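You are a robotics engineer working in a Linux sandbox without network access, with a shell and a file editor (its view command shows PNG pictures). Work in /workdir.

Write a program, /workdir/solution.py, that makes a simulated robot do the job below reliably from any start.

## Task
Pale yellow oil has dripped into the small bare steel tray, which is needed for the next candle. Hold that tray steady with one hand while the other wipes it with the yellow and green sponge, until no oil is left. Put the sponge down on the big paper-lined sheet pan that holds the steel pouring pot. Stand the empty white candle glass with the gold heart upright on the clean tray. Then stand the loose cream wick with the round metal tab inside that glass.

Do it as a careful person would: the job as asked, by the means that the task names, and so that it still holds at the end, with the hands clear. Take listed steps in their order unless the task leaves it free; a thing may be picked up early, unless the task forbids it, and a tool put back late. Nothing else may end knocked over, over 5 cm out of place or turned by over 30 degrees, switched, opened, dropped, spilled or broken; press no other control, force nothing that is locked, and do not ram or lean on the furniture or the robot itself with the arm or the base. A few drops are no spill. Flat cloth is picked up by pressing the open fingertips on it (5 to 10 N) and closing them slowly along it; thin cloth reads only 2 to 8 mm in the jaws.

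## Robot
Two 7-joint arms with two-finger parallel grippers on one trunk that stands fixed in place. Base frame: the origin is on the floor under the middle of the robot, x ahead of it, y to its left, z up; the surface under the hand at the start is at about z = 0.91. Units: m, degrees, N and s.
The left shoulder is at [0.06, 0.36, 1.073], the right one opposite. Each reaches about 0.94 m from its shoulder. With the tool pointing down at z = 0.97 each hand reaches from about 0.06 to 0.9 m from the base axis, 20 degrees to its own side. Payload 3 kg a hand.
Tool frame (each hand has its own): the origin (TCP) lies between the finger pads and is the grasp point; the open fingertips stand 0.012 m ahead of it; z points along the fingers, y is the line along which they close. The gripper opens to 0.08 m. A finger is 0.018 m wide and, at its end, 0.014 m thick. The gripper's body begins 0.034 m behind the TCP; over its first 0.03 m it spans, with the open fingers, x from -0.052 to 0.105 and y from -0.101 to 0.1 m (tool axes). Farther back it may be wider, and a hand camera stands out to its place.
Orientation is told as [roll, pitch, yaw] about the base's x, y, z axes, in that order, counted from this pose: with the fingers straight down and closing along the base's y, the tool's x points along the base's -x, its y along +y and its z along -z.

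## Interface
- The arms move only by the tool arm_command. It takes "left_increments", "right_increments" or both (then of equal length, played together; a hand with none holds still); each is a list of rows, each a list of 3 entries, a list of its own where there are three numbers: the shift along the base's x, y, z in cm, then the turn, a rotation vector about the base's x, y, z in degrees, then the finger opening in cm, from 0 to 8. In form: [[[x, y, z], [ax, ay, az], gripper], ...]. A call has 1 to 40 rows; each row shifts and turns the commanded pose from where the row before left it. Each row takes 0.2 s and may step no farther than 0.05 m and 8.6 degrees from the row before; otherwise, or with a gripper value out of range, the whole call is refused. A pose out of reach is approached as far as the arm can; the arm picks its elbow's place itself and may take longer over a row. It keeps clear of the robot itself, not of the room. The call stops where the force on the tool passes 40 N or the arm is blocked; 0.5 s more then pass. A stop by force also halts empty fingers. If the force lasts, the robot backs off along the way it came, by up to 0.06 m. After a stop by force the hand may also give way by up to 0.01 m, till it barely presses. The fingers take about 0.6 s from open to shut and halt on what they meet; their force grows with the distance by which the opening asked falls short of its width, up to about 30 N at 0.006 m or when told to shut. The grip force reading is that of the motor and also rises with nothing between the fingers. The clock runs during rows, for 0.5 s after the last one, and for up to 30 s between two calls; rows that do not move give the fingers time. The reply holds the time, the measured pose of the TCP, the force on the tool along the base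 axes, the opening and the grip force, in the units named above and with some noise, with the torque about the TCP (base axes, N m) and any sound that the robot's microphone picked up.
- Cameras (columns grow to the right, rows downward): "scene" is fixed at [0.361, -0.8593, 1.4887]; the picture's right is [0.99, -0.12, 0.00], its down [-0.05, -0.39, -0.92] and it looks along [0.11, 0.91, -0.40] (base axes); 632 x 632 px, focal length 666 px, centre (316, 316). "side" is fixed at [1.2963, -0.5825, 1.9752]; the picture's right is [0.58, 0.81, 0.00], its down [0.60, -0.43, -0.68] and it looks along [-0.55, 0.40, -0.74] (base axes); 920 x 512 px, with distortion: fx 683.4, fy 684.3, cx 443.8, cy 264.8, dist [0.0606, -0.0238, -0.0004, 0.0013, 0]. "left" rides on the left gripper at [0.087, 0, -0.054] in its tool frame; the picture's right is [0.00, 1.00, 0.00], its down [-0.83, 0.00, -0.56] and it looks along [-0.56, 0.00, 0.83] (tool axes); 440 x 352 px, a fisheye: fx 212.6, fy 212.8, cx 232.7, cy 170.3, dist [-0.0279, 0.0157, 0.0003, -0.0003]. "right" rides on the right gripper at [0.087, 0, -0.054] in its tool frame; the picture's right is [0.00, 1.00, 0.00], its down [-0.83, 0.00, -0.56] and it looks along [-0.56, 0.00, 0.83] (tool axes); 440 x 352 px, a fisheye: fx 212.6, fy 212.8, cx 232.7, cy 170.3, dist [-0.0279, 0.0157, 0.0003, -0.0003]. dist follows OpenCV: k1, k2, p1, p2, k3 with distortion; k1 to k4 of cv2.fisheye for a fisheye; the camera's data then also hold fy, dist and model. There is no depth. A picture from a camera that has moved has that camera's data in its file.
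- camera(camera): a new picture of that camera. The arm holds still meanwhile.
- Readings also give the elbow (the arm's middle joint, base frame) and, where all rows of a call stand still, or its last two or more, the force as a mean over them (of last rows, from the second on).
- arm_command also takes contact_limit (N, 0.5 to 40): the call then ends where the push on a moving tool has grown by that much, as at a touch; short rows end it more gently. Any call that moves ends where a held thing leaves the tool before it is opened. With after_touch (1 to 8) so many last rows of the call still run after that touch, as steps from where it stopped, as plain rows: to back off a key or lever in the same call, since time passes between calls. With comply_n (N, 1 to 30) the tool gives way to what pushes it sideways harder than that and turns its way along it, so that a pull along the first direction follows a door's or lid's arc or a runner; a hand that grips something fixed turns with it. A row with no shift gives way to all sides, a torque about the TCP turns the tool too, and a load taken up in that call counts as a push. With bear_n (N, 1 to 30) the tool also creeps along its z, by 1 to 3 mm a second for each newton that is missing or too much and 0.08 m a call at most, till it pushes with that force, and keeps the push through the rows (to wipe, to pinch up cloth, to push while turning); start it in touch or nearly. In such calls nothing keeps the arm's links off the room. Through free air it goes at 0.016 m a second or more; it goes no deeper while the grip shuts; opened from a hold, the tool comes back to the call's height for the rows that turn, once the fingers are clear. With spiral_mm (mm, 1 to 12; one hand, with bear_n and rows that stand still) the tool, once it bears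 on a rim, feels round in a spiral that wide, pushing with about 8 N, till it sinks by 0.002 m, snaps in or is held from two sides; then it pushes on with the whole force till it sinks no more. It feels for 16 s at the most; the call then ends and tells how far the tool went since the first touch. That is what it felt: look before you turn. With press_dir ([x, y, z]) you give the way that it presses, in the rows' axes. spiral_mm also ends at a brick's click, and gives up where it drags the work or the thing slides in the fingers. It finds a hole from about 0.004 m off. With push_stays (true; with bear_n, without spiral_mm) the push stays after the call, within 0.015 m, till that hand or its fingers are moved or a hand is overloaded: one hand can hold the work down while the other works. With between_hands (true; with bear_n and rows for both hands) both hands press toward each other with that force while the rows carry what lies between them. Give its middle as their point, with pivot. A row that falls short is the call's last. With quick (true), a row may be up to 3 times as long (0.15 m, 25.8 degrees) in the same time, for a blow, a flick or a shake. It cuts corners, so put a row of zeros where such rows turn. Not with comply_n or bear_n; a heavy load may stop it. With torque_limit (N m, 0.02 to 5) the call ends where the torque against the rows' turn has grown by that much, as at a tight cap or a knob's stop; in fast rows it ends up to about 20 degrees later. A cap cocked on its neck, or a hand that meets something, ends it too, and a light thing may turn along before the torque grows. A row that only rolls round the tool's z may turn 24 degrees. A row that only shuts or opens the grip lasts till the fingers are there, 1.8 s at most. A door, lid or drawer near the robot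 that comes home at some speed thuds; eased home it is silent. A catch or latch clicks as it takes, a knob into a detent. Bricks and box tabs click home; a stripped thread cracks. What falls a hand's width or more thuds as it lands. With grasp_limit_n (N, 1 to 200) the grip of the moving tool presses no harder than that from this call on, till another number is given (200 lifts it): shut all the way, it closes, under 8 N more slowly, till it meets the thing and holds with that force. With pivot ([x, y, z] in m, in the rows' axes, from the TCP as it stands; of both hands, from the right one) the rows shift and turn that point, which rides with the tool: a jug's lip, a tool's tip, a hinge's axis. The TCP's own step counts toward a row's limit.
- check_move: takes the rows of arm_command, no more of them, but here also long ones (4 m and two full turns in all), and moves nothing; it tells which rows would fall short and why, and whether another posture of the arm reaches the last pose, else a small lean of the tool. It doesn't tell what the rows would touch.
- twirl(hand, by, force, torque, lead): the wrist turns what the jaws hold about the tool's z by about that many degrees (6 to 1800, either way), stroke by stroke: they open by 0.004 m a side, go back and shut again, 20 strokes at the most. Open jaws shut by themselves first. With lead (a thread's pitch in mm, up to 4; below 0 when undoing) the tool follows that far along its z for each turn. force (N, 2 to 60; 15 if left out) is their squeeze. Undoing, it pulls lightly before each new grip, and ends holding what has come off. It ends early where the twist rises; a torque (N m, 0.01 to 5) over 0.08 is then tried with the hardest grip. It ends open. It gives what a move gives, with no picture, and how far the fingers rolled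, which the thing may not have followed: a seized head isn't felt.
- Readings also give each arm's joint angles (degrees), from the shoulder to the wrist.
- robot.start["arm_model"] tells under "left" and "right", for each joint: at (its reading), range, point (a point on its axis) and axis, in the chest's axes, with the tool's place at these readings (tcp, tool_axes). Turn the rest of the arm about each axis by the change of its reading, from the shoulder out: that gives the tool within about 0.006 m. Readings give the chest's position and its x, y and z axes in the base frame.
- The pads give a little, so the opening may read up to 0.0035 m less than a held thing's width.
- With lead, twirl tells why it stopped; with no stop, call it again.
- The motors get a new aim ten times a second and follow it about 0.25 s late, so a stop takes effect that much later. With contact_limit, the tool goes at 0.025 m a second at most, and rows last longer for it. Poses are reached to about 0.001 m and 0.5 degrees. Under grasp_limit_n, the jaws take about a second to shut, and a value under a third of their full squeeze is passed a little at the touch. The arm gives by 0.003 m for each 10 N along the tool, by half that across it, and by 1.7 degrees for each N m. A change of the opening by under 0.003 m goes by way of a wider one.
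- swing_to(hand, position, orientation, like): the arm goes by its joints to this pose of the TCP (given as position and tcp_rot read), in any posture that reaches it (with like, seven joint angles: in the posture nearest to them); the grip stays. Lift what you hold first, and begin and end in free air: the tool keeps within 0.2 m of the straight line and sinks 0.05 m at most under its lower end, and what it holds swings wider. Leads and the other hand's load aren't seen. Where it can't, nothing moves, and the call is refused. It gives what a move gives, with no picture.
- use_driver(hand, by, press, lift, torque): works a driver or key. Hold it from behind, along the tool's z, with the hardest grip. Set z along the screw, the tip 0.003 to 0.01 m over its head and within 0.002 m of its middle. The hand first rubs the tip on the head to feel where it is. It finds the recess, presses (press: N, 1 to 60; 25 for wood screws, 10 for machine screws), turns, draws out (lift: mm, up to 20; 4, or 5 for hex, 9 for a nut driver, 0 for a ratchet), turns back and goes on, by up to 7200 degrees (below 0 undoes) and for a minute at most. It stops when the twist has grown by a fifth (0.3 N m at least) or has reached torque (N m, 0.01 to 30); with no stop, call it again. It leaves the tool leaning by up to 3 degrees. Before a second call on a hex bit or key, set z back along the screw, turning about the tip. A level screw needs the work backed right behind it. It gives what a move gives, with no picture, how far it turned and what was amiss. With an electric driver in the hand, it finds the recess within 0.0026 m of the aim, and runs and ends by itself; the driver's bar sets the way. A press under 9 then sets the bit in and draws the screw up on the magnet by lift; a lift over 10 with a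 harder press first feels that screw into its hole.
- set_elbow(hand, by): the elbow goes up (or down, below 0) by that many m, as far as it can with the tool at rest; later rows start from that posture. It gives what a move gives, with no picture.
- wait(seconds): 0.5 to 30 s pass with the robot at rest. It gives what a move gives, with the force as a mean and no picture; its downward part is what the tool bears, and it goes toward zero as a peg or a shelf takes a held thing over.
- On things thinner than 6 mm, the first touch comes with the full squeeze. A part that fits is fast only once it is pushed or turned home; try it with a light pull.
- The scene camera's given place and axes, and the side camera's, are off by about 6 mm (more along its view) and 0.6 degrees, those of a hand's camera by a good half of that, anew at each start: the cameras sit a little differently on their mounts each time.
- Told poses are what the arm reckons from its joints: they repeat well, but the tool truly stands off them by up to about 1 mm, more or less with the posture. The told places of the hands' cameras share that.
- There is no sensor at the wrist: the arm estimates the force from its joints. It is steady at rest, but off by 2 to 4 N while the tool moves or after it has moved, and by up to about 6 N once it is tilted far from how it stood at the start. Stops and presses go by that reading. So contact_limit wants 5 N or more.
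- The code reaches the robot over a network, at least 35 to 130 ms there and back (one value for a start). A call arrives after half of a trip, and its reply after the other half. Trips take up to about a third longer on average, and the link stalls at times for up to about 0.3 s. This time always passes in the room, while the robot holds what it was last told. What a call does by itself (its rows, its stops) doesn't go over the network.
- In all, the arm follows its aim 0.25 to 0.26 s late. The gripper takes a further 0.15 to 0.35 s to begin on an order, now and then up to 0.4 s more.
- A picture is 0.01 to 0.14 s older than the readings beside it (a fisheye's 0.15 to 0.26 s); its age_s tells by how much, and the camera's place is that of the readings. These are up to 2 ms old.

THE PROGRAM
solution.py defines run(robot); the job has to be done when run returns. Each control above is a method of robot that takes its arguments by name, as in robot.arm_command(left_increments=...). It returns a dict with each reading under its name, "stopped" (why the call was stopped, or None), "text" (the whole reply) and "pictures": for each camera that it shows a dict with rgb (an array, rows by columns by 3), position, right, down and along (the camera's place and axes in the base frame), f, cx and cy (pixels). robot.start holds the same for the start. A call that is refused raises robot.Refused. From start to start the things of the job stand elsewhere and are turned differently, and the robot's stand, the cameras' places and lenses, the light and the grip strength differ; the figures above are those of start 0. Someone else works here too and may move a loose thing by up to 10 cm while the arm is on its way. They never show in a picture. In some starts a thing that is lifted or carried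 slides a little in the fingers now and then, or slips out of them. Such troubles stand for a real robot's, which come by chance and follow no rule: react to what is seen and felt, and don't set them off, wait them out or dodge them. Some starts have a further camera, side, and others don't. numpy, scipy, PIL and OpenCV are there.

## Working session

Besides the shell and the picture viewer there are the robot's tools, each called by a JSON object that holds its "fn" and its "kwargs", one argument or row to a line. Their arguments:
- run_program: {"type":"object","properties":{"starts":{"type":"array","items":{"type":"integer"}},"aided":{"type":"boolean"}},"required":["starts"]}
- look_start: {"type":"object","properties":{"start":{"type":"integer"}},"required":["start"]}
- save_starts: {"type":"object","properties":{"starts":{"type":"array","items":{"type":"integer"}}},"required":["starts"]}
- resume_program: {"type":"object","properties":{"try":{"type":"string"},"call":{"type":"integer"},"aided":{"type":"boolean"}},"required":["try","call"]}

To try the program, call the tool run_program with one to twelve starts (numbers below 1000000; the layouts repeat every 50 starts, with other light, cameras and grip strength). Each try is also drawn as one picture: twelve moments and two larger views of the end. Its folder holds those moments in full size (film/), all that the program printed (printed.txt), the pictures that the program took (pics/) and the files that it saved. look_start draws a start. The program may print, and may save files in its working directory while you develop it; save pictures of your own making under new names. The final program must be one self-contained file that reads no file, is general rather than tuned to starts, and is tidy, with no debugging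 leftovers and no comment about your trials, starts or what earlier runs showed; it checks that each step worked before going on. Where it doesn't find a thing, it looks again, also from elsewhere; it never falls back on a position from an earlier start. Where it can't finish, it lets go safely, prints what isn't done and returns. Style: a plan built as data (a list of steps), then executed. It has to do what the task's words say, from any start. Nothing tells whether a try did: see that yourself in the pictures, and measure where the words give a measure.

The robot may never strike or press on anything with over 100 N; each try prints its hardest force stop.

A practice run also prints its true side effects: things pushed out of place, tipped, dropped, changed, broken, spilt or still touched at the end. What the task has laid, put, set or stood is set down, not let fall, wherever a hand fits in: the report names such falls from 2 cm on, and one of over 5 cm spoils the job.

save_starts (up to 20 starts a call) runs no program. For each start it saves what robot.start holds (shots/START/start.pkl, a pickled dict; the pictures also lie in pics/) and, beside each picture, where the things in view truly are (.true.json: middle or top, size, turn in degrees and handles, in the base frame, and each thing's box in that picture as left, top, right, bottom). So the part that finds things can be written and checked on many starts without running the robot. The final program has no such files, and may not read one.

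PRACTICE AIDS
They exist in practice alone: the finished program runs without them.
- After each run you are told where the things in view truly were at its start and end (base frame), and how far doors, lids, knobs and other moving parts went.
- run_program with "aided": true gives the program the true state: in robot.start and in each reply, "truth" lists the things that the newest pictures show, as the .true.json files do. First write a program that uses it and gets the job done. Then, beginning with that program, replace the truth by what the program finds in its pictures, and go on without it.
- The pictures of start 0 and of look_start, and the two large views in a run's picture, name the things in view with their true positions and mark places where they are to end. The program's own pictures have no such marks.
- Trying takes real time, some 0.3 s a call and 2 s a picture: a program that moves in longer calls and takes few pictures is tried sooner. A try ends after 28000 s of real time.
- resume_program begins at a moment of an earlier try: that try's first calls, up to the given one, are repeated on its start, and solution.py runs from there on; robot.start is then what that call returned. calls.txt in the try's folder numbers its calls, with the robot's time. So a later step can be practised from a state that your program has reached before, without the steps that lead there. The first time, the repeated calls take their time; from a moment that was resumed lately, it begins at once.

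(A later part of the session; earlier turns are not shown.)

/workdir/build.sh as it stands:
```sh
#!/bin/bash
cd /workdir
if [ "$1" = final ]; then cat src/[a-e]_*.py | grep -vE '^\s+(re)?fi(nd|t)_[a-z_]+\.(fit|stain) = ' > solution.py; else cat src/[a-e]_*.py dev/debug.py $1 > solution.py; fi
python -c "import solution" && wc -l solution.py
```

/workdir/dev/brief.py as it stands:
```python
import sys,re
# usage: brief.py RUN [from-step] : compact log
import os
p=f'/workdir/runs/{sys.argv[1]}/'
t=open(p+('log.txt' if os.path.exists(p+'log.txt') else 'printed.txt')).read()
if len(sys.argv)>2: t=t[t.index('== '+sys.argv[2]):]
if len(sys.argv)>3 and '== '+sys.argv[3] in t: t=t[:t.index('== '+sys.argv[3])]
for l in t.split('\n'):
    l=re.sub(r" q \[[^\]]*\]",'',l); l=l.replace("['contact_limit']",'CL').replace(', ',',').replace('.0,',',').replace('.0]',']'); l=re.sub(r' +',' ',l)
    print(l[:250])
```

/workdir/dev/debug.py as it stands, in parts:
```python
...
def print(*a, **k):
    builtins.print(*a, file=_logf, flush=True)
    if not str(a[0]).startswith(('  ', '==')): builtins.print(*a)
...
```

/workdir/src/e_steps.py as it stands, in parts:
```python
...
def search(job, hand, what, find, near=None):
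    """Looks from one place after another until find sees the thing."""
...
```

{"fn": "run_program", "kwargs": {
  "starts": [311,324,320,228,402,416,430,433]
}}

```text
start 311: the program ran to its end; ended at 167 s after 107 calls; force stops 0; side effects: none; picture: runs/073_start311/film.png
truly, at the start (base frame, m): sponge middle [0.481, -0.128, 0.926]; drip tray middle [0.52, 0.18, 0.915], turned -90.0 degrees; front sheet pan top [0.835, -0.024, 0.912], turned -91.0 degrees; candle glass middle [0.816, 0.041, 0.956], turned -91.0 degrees; drip tray top [0.523, 0.18, 0.912], turned -90.0 degrees; tabbed wick middle [0.849, -0.027, 0.918], turned -91.0 degrees; stirring stick middle [0.84, -0.194, 0.914], turned -3.0 degrees; stirring stick middle [0.838, -0.143, 0.914], turned -2.0 degrees; kitchen scale tare button middle [0.694, 0.515, 0.929], slid to -0.0 (shut 0.0, open 0.002); curled label strip middle [0.732, 0.081, 0.927], turned -91.0 degrees; candle glass middle [0.818, 0.143, 0.956], turned -91.0 degrees; sheet pan middle [0.835, -0.024, 0.923], turned -91.0 degrees
truly, at the end (base frame, m): sponge middle [0.751, -0.097, 0.929]; drip tray middle [0.52, 0.18, 0.915], turned -90.0 degrees; front sheet pan top [0.835, -0.024, 0.912], turned -91.0 degrees; candle glass middle [0.52, 0.189, 0.957], turned -65.0 degrees; drip tray top [0.523, 0.18, 0.912], turned -90.0 degrees; tabbed wick middle [0.523, 0.19, 1.005], turned 48.0 degrees; kitchen scale tare button middle [0.694, 0.515, 0.929], slid to -0.0 (shut 0.0, open 0.002); tool drawer middle [0.587, -0.43, 0.829], slid to 0.0 (shut 0.0, open 0.3); fig candle middle [0.73, -0.56, 0.954], turned -90.0 degrees
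truly, parts that move: kitchen scale tare button slides from 0 (shut) to 2 (open) mm: -0 at the start, -0 to -0 on the way, -0 at the end; label drawer slides from 0 (shut) to 300 (open) mm: 0 at the start, 0 to 0 on the way, 0 at the end; tool drawer slides from 0 (shut) to 300 (open) mm: 0 at the start, 0 to 0 on the way, 0 at the end; thermometer key slides from 0 (shut) to 2 (open) mm: -0 at the start, -0 to -0 on the way, -0 at the end
Done.
END t 166.8

start 324: the program ran to its end; ended at 170 s after 108 calls; force stops 0; side effects: none; picture: runs/073_start324/film.png
truly, at the start (base frame, m): sponge middle [0.447, -0.192, 0.926]; drip tray middle [0.517, 0.149, 0.915], turned -173.0 degrees; front sheet pan top [0.835, -0.074, 0.912], turned -91.0 degrees; candle glass middle [0.816, -0.009, 0.956], turned -91.0 degrees; drip tray top [0.517, 0.146, 0.912], turned -173.0 degrees; tabbed wick middle [0.849, -0.077, 0.918], turned -91.0 degrees
truly, at the end (base frame, m): sponge middle [0.748, -0.145, 0.929]; drip tray middle [0.517, 0.149, 0.915], turned -173.0 degrees; front sheet pan top [0.835, -0.074, 0.912], turned -91.0 degrees; candle glass middle [0.515, 0.152, 0.957], turned -80.0 degrees; drip tray top [0.517, 0.146, 0.912], turned -173.0 degrees; tabbed wick middle [0.513, 0.153, 1.005], turned 60.0 degrees; kitchen scale tare button middle [0.694, 0.465, 0.929], slid to -0.0 (shut 0.0, open 0.002); tool drawer middle [0.587, -0.48, 0.829], slid to 0.0 (shut 0.0, open 0.3)
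truly, parts that move: label drawer slides from 0 (shut) to 300 (open) mm: 0 at the start, 0 to 0 on the way, 0 at the end; tool drawer slides from 0 (shut) to 300 (open) mm: 0 at the start, 0 to 0 on the way, 0 at the end; kitchen scale tare button slides from 0 (shut) to 2 (open) mm: -0 at the start, -0 to -0 on the way, -0 at the end; thermometer key slides from 0 (shut) to 2 (open) mm: -0 at the start, -0 to -0 on the way, -0 at the end
Done.
END t 170.0

start 320: the program ran to its end; ended at 165 s after 107 calls; force stops 0; side effects: none; picture: runs/073_start320/film.png
truly, at the start (base frame, m): sponge middle [0.435, -0.075, 0.926]; drip tray middle [0.412, 0.148, 0.915], turned -31.0 degrees; front sheet pan top [0.735, -0.074, 0.912], turned -91.0 degrees; candle glass middle [0.716, -0.009, 0.956], turned -91.0 degrees; drip tray top [0.414, 0.15, 0.912], turned -31.0 degrees; tabbed wick middle [0.749, -0.077, 0.918], turned -91.0 degrees; curled label strip middle [0.632, 0.031, 0.927], turned -91.0 degrees; stirring stick middle [0.738, -0.193, 0.914], turned -2.0 degrees; sheet pan middle [0.735, -0.074, 0.923], turned -91.0 degrees; stirring stick middle [0.74, -0.244, 0.914], turned -3.0 degrees; parchment liner middle [0.743, -0.074, 0.914], its own corners [[0.59, 0.137, 0.913], [0.585, -0.281, 0.913], [0.889, -0.263, 0.932], [0.893, 0.111, 0.93]], 100% lying open; beaker middle [0.834, -0.186, 0.947], turned 95.0 degrees; beaker middle [0.838, -0.243, 0.947], turned 95.0 degrees
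truly, at the end (base frame, m): sponge middle [0.645, -0.143, 0.929]; drip tray middle [0.413, 0.148, 0.915], turned -31.0 degrees; front sheet pan top [0.735, -0.074, 0.912], turned -91.0 degrees; candle glass middle [0.413, 0.148, 0.957], turned -76.0 degrees; drip tray top [0.414, 0.15, 0.912], turned -31.0 degrees; tabbed wick middle [0.415, 0.154, 1.005], turned 58.0 degrees; kitchen scale tare button middle [0.594, 0.465, 0.929], slid to -0.0 (shut 0.0, open 0.002); fig candle middle [0.63, -0.61, 0.954], turned -90.0 degrees; thermometer key middle [0.6, 0.662, 0.924], slid to -0.0 (shut 0.0, open 0.002); tool drawer middle [0.487, -0.48, 0.829], slid to 0.0 (shut 0.0, open 0.3); probe thermometer middle [0.6, 0.76, 0.917], turned -90.0 degrees; kitchen scale middle [0.68, 0.52, 0.919], turned -90.0 degrees; pine candle middle [0.65, -0.73, 0.954], turned -90.0 degrees
truly, parts that move: kitchen scale tare button slides from 0 (shut) to 2 (open) mm: -0 at the start, -0 to -0 on the way, -0 at the end; label drawer slides from 0 (shut) to 300 (open) mm: 0 at the start, 0 to 0 on the way, 0 at the end; thermometer key slides from 0 (shut) to 2 (open) mm: -0 at the start, -0 to -0 on the way, -0 at the end; tool drawer slides from 0 (shut) to 300 (open) mm: 0 at the start, 0 to 0 on the way, 0 at the end
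Done.
END t 164.9

start 228: the program ran to its end; ended at 168 s after 107 calls; force stops 0; side effects: none; picture: runs/073_start228/film.png
truly, at the start (base frame, m): sponge middle [0.467, -0.154, 0.926]; drip tray middle [0.454, 0.12, 0.915], turned 126.0 degrees; front sheet pan top [0.785, -0.074, 0.912], turned -91.0 degrees; candle glass middle [0.766, -0.009, 0.956], turned -91.0 degrees; drip tray top [0.452, 0.118, 0.912], turned 126.0 degrees; tabbed wick middle [0.799, -0.077, 0.918], turned -91.0 degrees; curled label strip middle [0.682, 0.031, 0.927], turned -91.0 degrees; candle glass middle [0.768, 0.093, 0.956], turned -91.0 degrees; kitchen scale tare button middle [0.644, 0.465, 0.929], slid to -0.0 (shut 0.0, open 0.002); label drawer middle [0.537, 0.28, 0.829], slid to 0.0 (shut 0.0, open 0.3)
truly, at the end (base frame, m): sponge middle [0.704, -0.147, 0.929]; drip tray middle [0.454, 0.12, 0.915], turned 126.0 degrees; front sheet pan top [0.785, -0.074, 0.912], turned -91.0 degrees; candle glass middle [0.458, 0.128, 0.957], turned -78.0 degrees; drip tray top [0.452, 0.118, 0.912], turned 126.0 degrees; tabbed wick middle [0.458, 0.138, 1.005], turned 52.0 degrees; kitchen scale tare button middle [0.644, 0.465, 0.929], slid to -0.0 (shut 0.0, open 0.002); fig candle middle [0.68, -0.61, 0.954], turned -90.0 degrees; tool drawer middle [0.537, -0.48, 0.829], slid to 0.0 (shut 0.0, open 0.3)
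truly, parts that move: kitchen scale tare button slides from 0 (shut) to 2 (open) mm: -0 at the start, -0 to -0 on the way, -0 at the end; label drawer slides from 0 (shut) to 300 (open) mm: 0 at the start, 0 to 0 on the way, 0 at the end; tool drawer slides from 0 (shut) to 300 (open) mm: 0 at the start, 0 to 0 on the way, 0 at the end; thermometer key slides from 0 (shut) to 2 (open) mm: -0 at the start, -0 to -0 on the way, -0 at the end
Done.
END t 168.2

start 402: the program ran to its end; ended at 172 s after 111 calls; force stops 0; side effects: none; picture: runs/073_start402/film.png
truly, at the start (base frame, m): sponge middle [0.364, -0.146, 0.926]; drip tray middle [0.42, 0.08, 0.915], turned -90.0 degrees; front sheet pan top [0.735, -0.124, 0.912], turned -91.0 degrees; candle glass middle [0.716, -0.059, 0.956], turned -91.0 degrees; drip tray top [0.423, 0.08, 0.912], turned -90.0 degrees; tabbed wick middle [0.749, -0.127, 0.918], turned -91.0 degrees; candle glass middle [0.718, 0.043, 0.956], turned -91.0 degrees; curled label strip middle [0.632, -0.019, 0.927], turned -91.0 degrees; kitchen scale tare button middle [0.594, 0.415, 0.929], slid to -0.0 (shut 0.0, open 0.002)
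truly, at the end (base frame, m): sponge middle [0.65, -0.191, 0.929]; drip tray middle [0.42, 0.08, 0.915], turned -90.0 degrees; front sheet pan top [0.735, -0.124, 0.912], turned -91.0 degrees; candle glass middle [0.42, 0.077, 0.957], turned -68.0 degrees; drip tray top [0.423, 0.08, 0.912], turned -90.0 degrees; tabbed wick middle [0.426, 0.082, 1.005], turned 49.0 degrees; kitchen scale tare button middle [0.594, 0.415, 0.929], slid to -0.0 (shut 0.0, open 0.002); thermometer key middle [0.6, 0.612, 0.924], slid to -0.0 (shut 0.0, open 0.002); probe thermometer middle [0.6, 0.71, 0.917], turned -90.0 degrees; fig candle middle [0.63, -0.66, 0.954], turned -90.0 degrees; tool drawer middle [0.487, -0.53, 0.829], slid to 0.0 (shut 0.0, open 0.3); kitchen scale middle [0.68, 0.47, 0.919], turned -90.0 degrees
truly, parts that move: kitchen scale tare button slides from 0 (shut) to 2 (open) mm: -0 at the start, -0 to -0 on the way, -0 at the end; label drawer slides from 0 (shut) to 300 (open) mm: 0 at the start, 0 to 0 on the way, 0 at the end; thermometer key slides from 0 (shut) to 2 (open) mm: -0 at the start, -0 to -0 on the way, -0 at the end; tool drawer slides from 0 (shut) to 300 (open) mm: 0 at the start, 0 to 0 on the way, 0 at the end
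Done.
END t 172.4

start 416: the program ran to its end; ended at 165 s after 105 calls; force stops 0; side effects: none; picture: runs/073_start416/film.png
truly, at the start (base frame, m): sponge middle [0.348, -0.085, 0.926]; drip tray middle [0.429, 0.136, 0.915], turned 62.0 degrees; front sheet pan top [0.735, -0.074, 0.912], turned -91.0 degrees; candle glass middle [0.716, -0.009, 0.956], turned -91.0 degrees; drip tray top [0.426, 0.137, 0.912], turned 62.0 degrees; tabbed wick middle [0.749, -0.077, 0.918], turned -91.0 degrees; kitchen scale tare button middle [0.594, 0.465, 0.929], slid to -0.0 (shut 0.0, open 0.002); candle glass middle [0.718, 0.093, 0.956], turned -91.0 degrees; curled label strip middle [0.632, 0.031, 0.927], turned -91.0 degrees; kitchen scale middle [0.68, 0.52, 0.919], turned -90.0 degrees; pouring pot middle [0.819, 0.03, 0.972], turned 89.0 degrees
truly, at the end (base frame, m): sponge middle [0.649, -0.146, 0.929]; drip tray middle [0.429, 0.136, 0.915], turned 62.0 degrees; front sheet pan top [0.735, -0.074, 0.912], turned -91.0 degrees; candle glass middle [0.434, 0.132, 0.957], turned -69.0 degrees; drip tray top [0.426, 0.137, 0.912], turned 62.0 degrees; tabbed wick middle [0.435, 0.137, 1.005], turned 68.0 degrees; kitchen scale tare button middle [0.594, 0.465, 0.929], slid to -0.0 (shut 0.0, open 0.002); fig candle middle [0.63, -0.61, 0.954], turned -90.0 degrees; thermometer key middle [0.6, 0.662, 0.924], slid to -0.0 (shut 0.0, open 0.002); tool drawer middle [0.487, -0.48, 0.829], slid to 0.0 (shut 0.0, open 0.3); probe thermometer middle [0.6, 0.76, 0.917], turned -90.0 degrees; kitchen scale middle [0.68, 0.52, 0.919], turned -90.0 degrees; pine candle middle [0.65, -0.73, 0.954], turned -90.0 degrees
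truly, parts that move: kitchen scale tare button slides from 0 (shut) to 2 (open) mm: -0 at the start, -0 to -0 on the way, -0 at the end; label drawer slides from 0 (shut) to 300 (open) mm: 0 at the start, 0 to 0 on the way, 0 at the end; tool drawer slides from 0 (shut) to 300 (open) mm: 0 at the start, 0 to 0 on the way, 0 at the end; thermometer key slides from 0 (shut) to 2 (open) mm: -0 at the start, -0 to -0 on the way, -0 at the end
Done.
END t 164.9

start 430: the program ran to its end; ended at 173 s after 107 calls; force stops 0; side effects: none; picture: runs/073_start430/film.png
truly, at the start (base frame, m): sponge middle [0.488, -0.162, 0.926]; drip tray middle [0.533, 0.122, 0.915], turned -8.0 degrees; front sheet pan top [0.835, -0.074, 0.912], turned -91.0 degrees; candle glass middle [0.816, -0.009, 0.956], turned -91.0 degrees; drip tray top [0.533, 0.125, 0.912], turned -8.0 degrees; tabbed wick middle [0.849, -0.077, 0.918], turned -91.0 degrees; kitchen scale tare button middle [0.694, 0.465, 0.929], slid to -0.0 (shut 0.0, open 0.002); label drawer middle [0.587, 0.28, 0.829], slid to 0.0 (shut 0.0, open 0.3); curled label strip middle [0.732, 0.031, 0.927], turned -91.0 degrees; candle glass middle [0.818, 0.093, 0.956], turned -91.0 degrees
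truly, at the end (base frame, m): sponge middle [0.751, -0.147, 0.929]; drip tray middle [0.533, 0.122, 0.915], turned -8.0 degrees; front sheet pan top [0.835, -0.074, 0.912], turned -91.0 degrees; candle glass middle [0.533, 0.121, 0.957], turned -70.0 degrees; drip tray top [0.534, 0.125, 0.912], turned -8.0 degrees; tabbed wick middle [0.533, 0.124, 1.005], turned 52.0 degrees; kitchen scale tare button middle [0.694, 0.465, 0.929], slid to -0.0 (shut 0.0, open 0.002); tool drawer middle [0.587, -0.48, 0.829], slid to 0.0 (shut 0.0, open 0.3)
truly, parts that move: kitchen scale tare button slides from 0 (shut) to 2 (open) mm: -0 at the start, -0 to -0 on the way, -0 at the end; label drawer slides from 0 (shut) to 300 (open) mm: 0 at the start, 0 to 0 on the way, 0 at the end; tool drawer slides from 0 (shut) to 300 (open) mm: 0 at the start, 0 to 0 on the way, 0 at the end; thermometer key slides from 0 (shut) to 2 (open) mm: -0 at the start, -0 to -0 on the way, -0 at the end
Done.
END t 172.6

start 433: the program ran to its end; ended at 169 s after 106 calls; force stops 0; side effects: none; picture: runs/073_start433/film.png
truly, at the start (base frame, m): sponge middle [0.442, -0.051, 0.926]; drip tray middle [0.47, 0.112, 0.915], turned 171.0 degrees; front sheet pan top [0.785, -0.074, 0.912], turned -91.0 degrees; candle glass middle [0.766, -0.009, 0.956], turned -91.0 degrees; drip tray top [0.47, 0.109, 0.912], turned 171.0 degrees; tabbed wick middle [0.799, -0.077, 0.918], turned -91.0 degrees; kitchen scale tare button middle [0.644, 0.465, 0.929], slid to -0.0 (shut 0.0, open 0.002); label drawer middle [0.537, 0.28, 0.829], slid to 0.0 (shut 0.0, open 0.3); kitchen scale middle [0.73, 0.52, 0.919], turned -90.0 degrees; candle glass middle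 [0.768, 0.093, 0.956], turned -91.0 degrees; curled label strip middle [0.682, 0.031, 0.927], turned -91.0 degrees
truly, at the end (base frame, m): sponge middle [0.7, -0.146, 0.929]; drip tray middle [0.47, 0.112, 0.915], turned 172.0 degrees; front sheet pan top [0.785, -0.074, 0.912], turned -91.0 degrees; candle glass middle [0.477, 0.114, 0.957], turned -67.0 degrees; drip tray top [0.47, 0.109, 0.912], turned 172.0 degrees; tabbed wick middle [0.474, 0.116, 1.005], turned 62.0 degrees; kitchen scale tare button middle [0.644, 0.465, 0.929], slid to -0.0 (shut 0.0, open 0.002); fig candle middle [0.68, -0.61, 0.954], turned -90.0 degrees; tool drawer middle [0.537, -0.48, 0.829], slid to 0.0 (shut 0.0, open 0.3); thermometer key middle [0.65, 0.662, 0.924], slid to -0.0 (shut 0.0, open 0.002); probe thermometer middle [0.65, 0.76, 0.917], turned -90.0 degrees
truly, parts that move: kitchen scale tare button slides from 0 (shut) to 2 (open) mm: -0 at the start, -0 to -0 on the way, -0 at the end; label drawer slides from 0 (shut) to 300 (open) mm: 0 at the start, 0 to 0 on the way, 0 at the end; tool drawer slides from 0 (shut) to 300 (open) mm: 0 at the start, 0 to 0 on the way, 0 at the end; thermometer key slides from 0 (shut) to 2 (open) mm: -0 at the start, -0 to -0 on the way, -0 at the end
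Done.
END t 168.5
```

```bash
cd /workdir; python - <<'EOF'
import re,glob
for f in sorted(glob.glob('runs/073*_start*/log.txt')):
    on=False; s=''; last=''
    for l in open(f):
        if l.startswith('== '):
            on=l[3:7] in('hang','stan','hand') and 'glass_on' not in l or l.startswith('== take_wick t')
            if on: s+='\n   '+l[3:7]+':'
        if not on: continue
        m=re.match(r'\s+[\d.]+ ([lr]) (n\d+|shut in \S+ s) \[.*?, .*?, (.*?)\].* w (\S+) (\S+)',l)
        if m:
            last=m.group(1)
            if float(m.group(4))<0.005: s+=' %s%.1f/%.0f'%(m.group(1)+('!' if 'shut' in l else ''),1000*float(m.group(4)),float(m.group(5)))+('@%s'%m.group(3) if 'contact_limit' in l else '')
        if 'refit_wick' in l:
            v=eval(re.search(r'fit (\[.*?\])',l.split('] ',1)[1]).group(1))
            s+=' [%.2f %d,%d,%d]'%(v[0],*v[4:])
    print(f[5:17],s)
EOF
```

```text
073_start228 
   take: r!1.8/8 r1.8/8
   hand: r1.8/8 [0.38 0,0,6] l!1.3/8
   hang: l1.8/9 l1.8/9 [0.46 3,-1,0] l1.8/9 [0.43 0,0,0] [0.39 -4,0,-16]
   stan: l2.0/9 [0.48 0,0,0] l1.8/9 l2.0/9@1.0727 l1.8/9 l1.8/9@1.0727
073_start311 
   take: r!1.6/7 r1.6/7
   hand: r1.6/8 [0.39 -1,0,10] l!1.4/6
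   hang: l1.9/6 l1.9/6 [0.47 3,-2,-1] l1.9/7 [0.49 2,0,0] [0.38 -3,0,-11]
   stan: l1.9/7 [0.45 0,0,0] l1.9/7 l1.9/8@1.0665 l1.9/7 l1.9/7@1.0671
073_start320 
   take: r!1.6/10 r1.6/10
   hand: r1.6/9 [0.41 0,0,0] l!1.6/6
   hang: l1.9/8 l1.9/8 [0.40 0,0,0] [0.47 0,0,1]
   stan: l1.9/7 [0.45 0,0,0] l1.9/6 l1.9/7@1.0666 l1.9/8 l1.9/8@1.0665
073_start324 
   take: r!1.5/18 r1.5/19
   hand: r1.5/19 [0.36 -1,0,5] l!1.9/10
   hang: l1.5/5 l1.9/5 [0.50 2,-1,1] l1.9/6 [0.45 0,0,0] [0.41 -3,0,-10]
   stan: l1.9/6 [0.49 0,0,0] l1.9/6 l1.9/6@1.0684 l1.9/7 l1.5/6@1.0688
073_start402 
   take: r!1.5/20 r1.5/20
   hand: r1.5/20 [0.41 0,-1,-2] l!1.8/9
   hang: l1.8/9 l2.0/9 [0.47 1,-1,0] [0.44 0,0,5]
   stan: l2.0/10 [0.48 0,0,0] l1.8/9 l1.5/8@1.0677 l1.8/10 l1.8/9@1.0691 l2.0/9 l1.8/9@1.0699 l1.8/10 l1.5/9@1.0681 l1.8/9 l1.5/8@1.0679
073_start416 
   take: r!1.9/7 r1.9/7
   hand: r1.9/7 [0.37 -1,0,-4] l!1.1/7
   hang: l1.9/8 l1.9/8 [0.48 1,-1,0] [0.49 0,0,4]
   stan: l1.9/8 [0.51 0,0,0] l1.9/8 l1.5/8@1.063 l1.9/8 l1.9/8@1.0636
073_start430 
   take: r!1.8/7 r1.8/7
   hand: r1.8/7 [0.38 1,0,4] l!1.3/6
   hang: l1.8/8 l1.8/8 [0.40 1,-1,1] [0.49 -1,0,-9]
   stan: l1.8/8 [0.46 0,0,0] l1.8/7 l1.8/8@1.0684 l1.8/8 l1.6/7@1.0675 l1.8/7 l1.6/6@1.068
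073_start433 
   take: r!1.7/10 r1.7/10
   hand: r1.7/10 [0.36 0,0,2] l!1.1/9
   hang: l1.7/9 l1.7/9 [0.46 0,0,0] [0.43 -1,0,-1]
   stan: l1.7/8 [0.47 0,-1,0] l1.7/9 l1.7/8@1.0668 l1.9/9 l1.7/9@1.0674
```

```bash
cd /workdir; for r in 228 402 311; do python dev/brief.py 073_start$r stand_wick_in_glass put_back | cut -c1-190 | grep -v " r n"; done; for f in runs/064_start*/log.txt runs/070_start*/log.txt runs/073_start*/log.txt; do echo -n "$(echo $f | cut -c6-17) "; awk '/== stand_wick/{f=1} /== check_wick/{f=0} f&&/ l n/{gsub(/[],[]/," "); if($0~/contact_limit/){printf "%.1f ", 1000*(z0-$6)} else if(!seen){z0=$6}; if($0~/contact_limit/)seen=1}' $f; echo; done | paste - - - 
```

```text
== stand_wick_in_glass t=129.3 
 131.1 l n5 [0.4637,0.1321,1.08] [-31,1,9] e1.4 F [-0.1,0.7,0.7] w 0.002 8.9 
 > refit_wick [23] z[-0.003,-0.002,1] fit [0.48,-1.47,9.55,-8.47,0.21,-0.42,-0.1] T[]
 > find_glass [23] [0.4588,0.1298] fit [0.86,-0.17] 
 132.5 l n1 [0.4584,0.1292,1.0728] [-30,0,13] e1.0 F [0.5,0,0.3] w 0.0018 8.7 
 133.6 l n26 [0.4586,0.1292,1.0727] [-30,0,13] e25.5 F [-0.4,0.1,-0.5] w 0.002 8.7 CL stopped in row 2 (left hand): touch,as far along as the tool got 
 134.8 l n3 [0.458,0.129,1.0766] [-30,0,13] e0.6 F [0.6,0.6,0.7] w 0.0018 8.6 
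 136.5 l n30 [0.4577,0.1291,1.0727] [-30,0,13] e25.5 F [-0.3,0.6,0.3] w 0.0018 8.6 CL stopped in row 6 (left hand): touch,as far along as the tool got 
 157.1 l n4 [0.4524,0.1195,1.1216] [-30,0,13] e0.3 F [-0.1,-0.2,-1.5] w 0.057 0.0 
== check_wick_in_glass t=157.1 
 160.1 l n2 [0.4499,0.083,1.1254] [-30,0,0] e0.8 F [1.7,0.2,-0.6] w 0.057 0.0 
 161.6 l n3 [0.4938,0.1619,1.1244] [-30,-0,0] e1.0 F [-0.7,-0.3,-0.4] w 0.057 0.0 
 > find_glass [24,25] [0.4584,0.1288] fit [0.82,-0.22] 
 > find_wick_in_glass [24,25] tab[0.4532,0.1365,0.928] z[0,0,1] x[0.62,0.78,0] mid[0.4557,0.1397,1.0035] fit [0.5,0.27] 

== stand_wick_in_glass t=123.4 
 125.2 l n5 [0.4258,0.0866,1.0816] [-38,-1,8] e0.7 F [-0.7,-1,-1.8] w 0.002 9.9 
 > refit_wick [22] z[-0,-0.007,1] fit [0.48,0.37,1.4,-1.67,0.05,-0.4,0.04] T[]
 > find_glass [22] [0.4237,0.0779] fit [0.86,-0.45] 
 126.7 l n1 [0.4226,0.0769,1.0722] [-38,-1,12] e0.5 F [0.7,2,-0.4] w 0.0018 9.2 
 128.7 l n25 [0.4225,0.0765,1.0677] [-38,-1,12] e20.5 F [2,0.4,0.4] w 0.0015 8.5 CL stopped in row 7 (left hand): touch,as far along as the tool got 
 129.9 l n3 [0.4231,0.0769,1.0723] [-38,-1,12] e0.9 F [1.9,0,-0.6] w 0.0018 9.5 
 131.5 l n26 [0.4231,0.0767,1.0691] [-38,-1,12] e21.9 F [1.2,0.3,0.3] w 0.0018 9.0 CL stopped in row 5 (left hand): touch,as far along as the tool got 
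 132.7 l n3 [0.4229,0.0767,1.0728] [-38,-1,12] e0.4 F [0.6,-0.2,-0.6] w 0.002 9.1 
 134.3 l n26 [0.4229,0.0767,1.0699] [-38,-1,12] e22.7 F [0.6,0.5,0.2] w 0.0018 9.1 CL stopped in row 5 (left hand): touch,as far along as the tool got 
 135.6 l n3 [0.4231,0.0768,1.0734] [-38,-1,12] e0.5 F [0.3,1.3,0.6] w 0.0018 9.8 
 137.7 l n27 [0.4233,0.0767,1.0681] [-38,-1,12] e20.9 F [0.7,-0.3,0.1] w 0.0015 8.7 CL stopped in row 8 (left hand): touch,as far along as the tool got 
 138.9 l n3 [0.4232,0.0766,1.0726] [-38,-1,12] e0.5 F [1.2,-1.1,-0.8] w 0.0018 8.6 
 141.0 l n26 [0.4231,0.0765,1.0679] [-38,-1,12] e20.7 F [1.1,0.3,0.1] w 0.0015 7.5 CL stopped in row 7 (left hand): touch,as far along as the tool got 
 161.5 l n4 [0.416,0.0687,1.1169] [-38,-1,12] e0.2 F [1.3,-0.1,-3.7] w 0.0573 0.1 
== check_wick_in_glass t=161.5 
 164.3 l n2 [0.4084,0.0333,1.1247] [-38,0,-0] e0.5 F [1.3,-1.2,-2.6] w 0.0573 0.1 
 165.9 l n3 [0.4633,0.1048,1.1247] [-38,0,0] e0.7 F [-0.3,-0.6,-1.4] w 0.0573 0.1 
 > find_glass [23,24] [0.4219,0.0762] fit [0.8,-0.37] 
 > find_wick_in_glass [23,24] tab[0.424,0.0796,0.928] z[0,0,1] x[0.62,0.78,0] mid[0.4265,0.0828,1.0035] fit [0.52,0.29] 

== stand_wick_in_glass t=125.3 
 127.1 l n5 [0.5237,0.196,1.0805] [-20,-3,7] e0.6 F [1.3,0.7,0.9] w 0.0019 7.1 
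 > refit_wick [23] z[0.002,0.001,1] fit [0.45,-1.64,0.19,-0.62,0.18,0.05,-0.34] T[]
 > find_glass [23] [0.5186,0.1902] fit [0.88,-0.18] 
 128.6 l n1 [0.5176,0.1886,1.0724] [-20,-4,11] e0.5 F [1.2,1.7,0.5] w 0.0019 7.3 
 130.9 l n26 [0.5176,0.189,1.0665] [-20,-4,11] e19.3 F [0.4,0.8,1] w 0.0019 7.8 CL stopped in row 8 (left hand): touch,as far along as the tool got 
 132.1 l n3 [0.5176,0.1889,1.0703] [-20,-4,11] e0.2 F [0.5,-0.1,1.3] w 0.0019 7.1 
 133.8 l n24 [0.5177,0.1889,1.0671] [-20,-4,11] e19.9 F [1.3,-0.2,1.5] w 0.0019 7.2 CL stopped in row 5 (left hand): touch,as far along as the tool got 
 155.5 l n4 [0.5109,0.1819,1.1165] [-20,-4,11] e0.9 F [0.1,-0.4,-1.6] w 0.0572 0.0 
== check_wick_in_glass t=155.5 
 159.0 l n2 [0.5176,0.1423,1.125] [-20,0,0] e0.8 F [0.8,0,-0.2] w 0.0572 0.1 
 160.6 l n3 [0.548,0.2272,1.1255] [-20,0,0] e0.6 F [0.9,-0.1,0.1] w 0.0572 0.0 
 > find_glass [24,25] [0.5175,0.1904] fit [0.81,-0.26] 
 > find_wick_in_glass [24,25] tab[0.5167,0.1885,0.928] z[0,0,1] x[0.65,0.76,0] mid[0.5193,0.1915,1.0035] fit [0.48,0.28] 

064_start206 10.1 13.1 15.0 13.6 13.6 	064_start209 9.8 9.4 	064_start211 7.0 6.1 7.0 6.7 
064_start213 4.3 3.3 13.5 13.6 	064_start215 13.0 13.1 	064_start217 0.8 0.9 
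064_start219 8.5 8.5 	064_start222 10.7 9.4 10.8 10.6 	064_start226 6.9 6.5 
064_start228 	064_start231 8.3 8.8 	064_start235 9.6 9.1 
070_start303 3.8 4.3 	070_start308 4.4 0.3 3.7 4.0 	070_start311 12.4 
070_start312 11.5 11.6 	070_start317 6.0 5.7 	070_start320 8.9 8.8 
070_start324 	070_start328 6.6 6.6 	070_start329 5.8 6.0 
070_start335 7.0 8.7 8.9 	073_start228 0.1 0.1 	073_start311 5.9 5.3 
073_start320 5.6 5.7 	073_start324 3.7 3.3 	073_start402 4.5 3.1 2.3 4.1 4.3 
073_start416 9.0 8.4 	073_start430 4.5 5.4 4.9 	073_start433 6.0 5.4 
```

```bash
cd /workdir; ./build.sh final; wc -l solution.py; awk 'length>120{print FILENAME": "FNR": "length}' solution.py; python -m pyflakes solution.py 2>&1 | head; cat src/c_choices.py
```

```text
1478 solution.py
1478 solution.py
solution.py: 612: 122
python3.13: No module named pyflakes


# ---------------------------------------------------------------- choosing grips and places

SPONGE_GRIP_Z, SPONGE_PITCH, SPONGE_SQUEEZED = 0.937, -18, 0.04
HOLD_Z, HOLD_PITCH, HOLD_OPENING = 0.927, -18, 0.04
GLASS_GRIP_Z, GLASS_PITCH = 0.977, -22
WICK_GRIP_Z = 0.926
WICK_SQUEEZE = 7                                # N; a hard squeeze twists the wick or sinks it into a pad
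WICK_PINCHES = [(0.028, 0.024), (0.06, 0.02), (0.016, 0.013)]       # to pick it up: how far from the tab, how open
WICK_TIP_GRIP = 0.135                           # how far from the tab it is held to be stood
WICK_SET_BACK = [0, 4, 0]                       # it topples easily toward its bow, so it is set down leaning away

Wipe = namedtuple('Wipe', 'hand yaw low high hold crowded')


def choose_wipe(tray, oil, hand=None):
    """Which hand wipes, between which (u, v) the sponge's middle goes, and where the other hand presses.

    The hands face each other along the tray, with the holding one at the end that is free of oil.
    The given hand keeps the sponge if there is room for it.
    """
    end = 1 if oil[:, 0].mean() > 0 else -1
    room = TRAY_FLOOR_HALF - SPONGE_HALF - [0.003, 0.005]
    middle = (oil.min(0) + oil.max(0)) / 2
    low, high = (np.clip(middle + sign * np.array([0.01, 0.03]), -room, room) for sign in (-1, 1))
    low[0], high[0] = np.sort(end * np.maximum(end * np.array([low[0], high[0]]), 0.02))
    centre, options = at_height(tray, FLOOR_Z), []
    for wiper in HANDS:
        yaws = [wrist_yaw(wiper, centre, tray[2] + turn) for turn in (0, 180)]
        for yaw in (yaw for yaw in yaws if yaw is not None):
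            corners = placed(tray, [[u, v, SPONGE_GRIP_Z] for u in (low[0], high[0]) for v in (low[1], high[1])])
            swept = np.vstack([arm_balls(wiper, Pose(corner, yaw, SPONGE_PITCH), 0.045) for corner in corners])
            for turn in (-30, -15, 0, 15, 30, 150, 165, 180, 195, 210):
                hold_yaw = wrist_yaw(OTHER[wiper], centre, tray[2] + turn)
                tips = np.abs(placed([0, 0, turn], filled([0.009, HOLD_OPENING / 2 + 0.014], 0))[:, :2]).max(0)
                u, v = TRAY_FLOOR_HALF - 0.003 - tips
                for aside in (-v, 0, v) if hold_yaw is not None else ():
                    hold = Pose(placed(tray, [[-end * u, aside, HOLD_Z]])[0], hold_yaw, HOLD_PITCH)
                    holder = arm_balls(OTHER[wiper], hold, HOLD_OPENING)
                    gap, crowded = gap_between(swept, holder), gap_between(swept, holder[-len(FOREARM_SHARES):]) < 0.045
                    options.append((min(gap, 0.04) + 0.1 * gap - 0.1 * abs(aside)
                                    + (0.03 if wiper == hand else 0.008 if wiper == 'right' else 0),
                                    Wipe(wiper, yaw, low, high, hold, crowded)))
    return max(options, key=lambda option: option[0])[1]


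def wipe_strokes(wipe):
    """The sponge's way as (u, v): from the oil's middle outward, then in lanes across and along the tray."""
    shares = [(0.5, 0.5), (0.2, 0.3), (0.8, 0.3), (0.8, 0.7), (0.2, 0.7),
              (0, 0), (1, 0), (1, 1), (0, 1), (0, 0), (0.5, 0), (0.5, 1), (1, 1), (1, 0),
              (0, 0.25), (1, 0.5), (0, 0.75), (0.5, 0.5)]
    return wipe.low + np.array(shares) * (wipe.high - wipe.low)


def sponge_grip(hand, sponge, next_yaw=None):
    """The pose that takes the sponge across its width with the least turning of the wrist."""
    point = at_height(sponge, SPONGE_GRIP_Z)
    easy = bearing(point - SHOULDER[hand])
    wanted = easy if next_yaw is None else (2 * easy + next_yaw) / 3
    yaws = [wrist_yaw(hand, point, sponge[2] + turn) for turn in (0, 180)]
    return Pose(point, min((yaw for yaw in yaws if yaw is not None), key=lambda yaw: abs(yaw - wanted)), SPONGE_PITCH)


def sponge_rest(hand, views, pan, wick, posts):
    """The pose that lays the sponge on bare paper in the pan, clear of the wick and the posts, or None."""
    step = 0.003
    cells, room = free_paper(views, pan, step)
    if wick is not None:
        for point in [wick_point(wick, along) for along in np.linspace(0, WICK_LENGTH, 16)]:
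            room = np.minimum(room, np.linalg.norm(cells - point[:2], axis=-1) - 0.028)
    footprint = np.vstack([filled(SPONGE_HALF, 0, step / 2), filled([0.009, 0.036], 0, step / 2)])
    far = np.linalg.norm(cells - SHOULDER[hand][:2], axis=-1)
    options = []
    for yaw in bearing(at_height(pan, 0) - SHOULDER[hand]) + np.arange(-60, 61, 6):
        clearance = cv2.erode(np.float32(room), np.uint8(stamp(footprint, yaw, step) > 0))
        merit = np.where(clearance > 0.002, np.minimum(clearance, 0.009) - 0.08 * far, -1)
        row, column = np.unravel_index(merit.argmax(), merit.shape)
        level = Pose(at_height(cells[row, column], SPONGE_GRIP_Z + 0.003), yaw, SPONGE_PITCH)
        hinge = np.cross(UP, heading(bearing(SHOULDER[hand] - level.position)))
        for lean in (0, 5, 10) if merit[row, column] > -1 else ():
            pose = Pose.from_axes(level.position, turned(lean * hinge) @ level.axes, yaw)
            if spare_reach(hand, pose) > -0.003 and gap_to_posts(arm_balls(hand, pose, 0.074), posts) > 0.01:
                options.append((merit[row, column] - 0.0004 * lean, pose))
    return max(options, key=lambda option: option[0])[1] if options else None


def glass_grip(centre):
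    """The right hand pinches the wall on its own side and leans back toward its shoulder."""
    yaw = bearing(at_height(centre, 0) - SHOULDER['right'])
    return Pose(at_height(centre, GLASS_GRIP_Z) + (GLASS_RADIUS - 0.002) * heading(yaw - 90), yaw, GLASS_PITCH)


def glass_post(centre):
    return (centre[0], centre[1], GLASS_RADIUS, FLOOR_Z + GLASS_HEIGHT)


def wick_grip(wick, along):
    """The right hand pinches the lying wick near the tab, which leaves the tip free for the left.

    The fingers stand as upright as the reach allows, so that the wick lies well inside the pads.
    """
    point = at_height(wick_point(wick, along), WICK_GRIP_Z)
    easy = easy_yaw('right', point)
    yaw = easy + np.clip(wrap(bearing(wick_direction(wick, along)) - easy), -155, 155)
    poses = [Pose(point, yaw, pitch) for pitch in range(-3, -16, -2)]
    return next((pose for pose in poses if spare_reach('right', pose) > 0.004), poses[-1])


def offering_pose(held):
    """The pose in which the right hand points the held wick's tip up and toward the left hand."""
    poses = [Pose([0.48, -0.12, 1.06], yaw, -45) for yaw in range(30, 150, 3)]
    return min(poses, key=lambda pose: abs(bearing(wick_direction(carried(held, pose), WICK_TIP_GRIP)) - 90))


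def tip_grip(wick):
    """The left hand takes the tip with its fingers along the wick, closing in the plane of its bow."""
    along, point = -wick_direction(wick, WICK_TIP_GRIP), wick_point(wick, WICK_TIP_GRIP)
    easy = easy_yaw('left', point)
    poses = [Pose.from_axes(point, np.c_[normal, np.cross(along, normal), along], easy)
             for normal in (wick.axes[:, 1], -wick.axes[:, 1])]
    return min(poses, key=lambda pose: abs(pose.angles[0] - easy))


def standing_pose(held, tab):
    """The pose in which the left hand holds the wick upright with its tab at this point."""
    yaw = bearing(tab - SHOULDER['left'])
    axes = turned((yaw - Pose.from_axes(tab, held.axes.T, 0).angles[0]) * UP) @ held.axes.T
    return Pose.from_axes(tab - axes @ held.position, axes, yaw)
```

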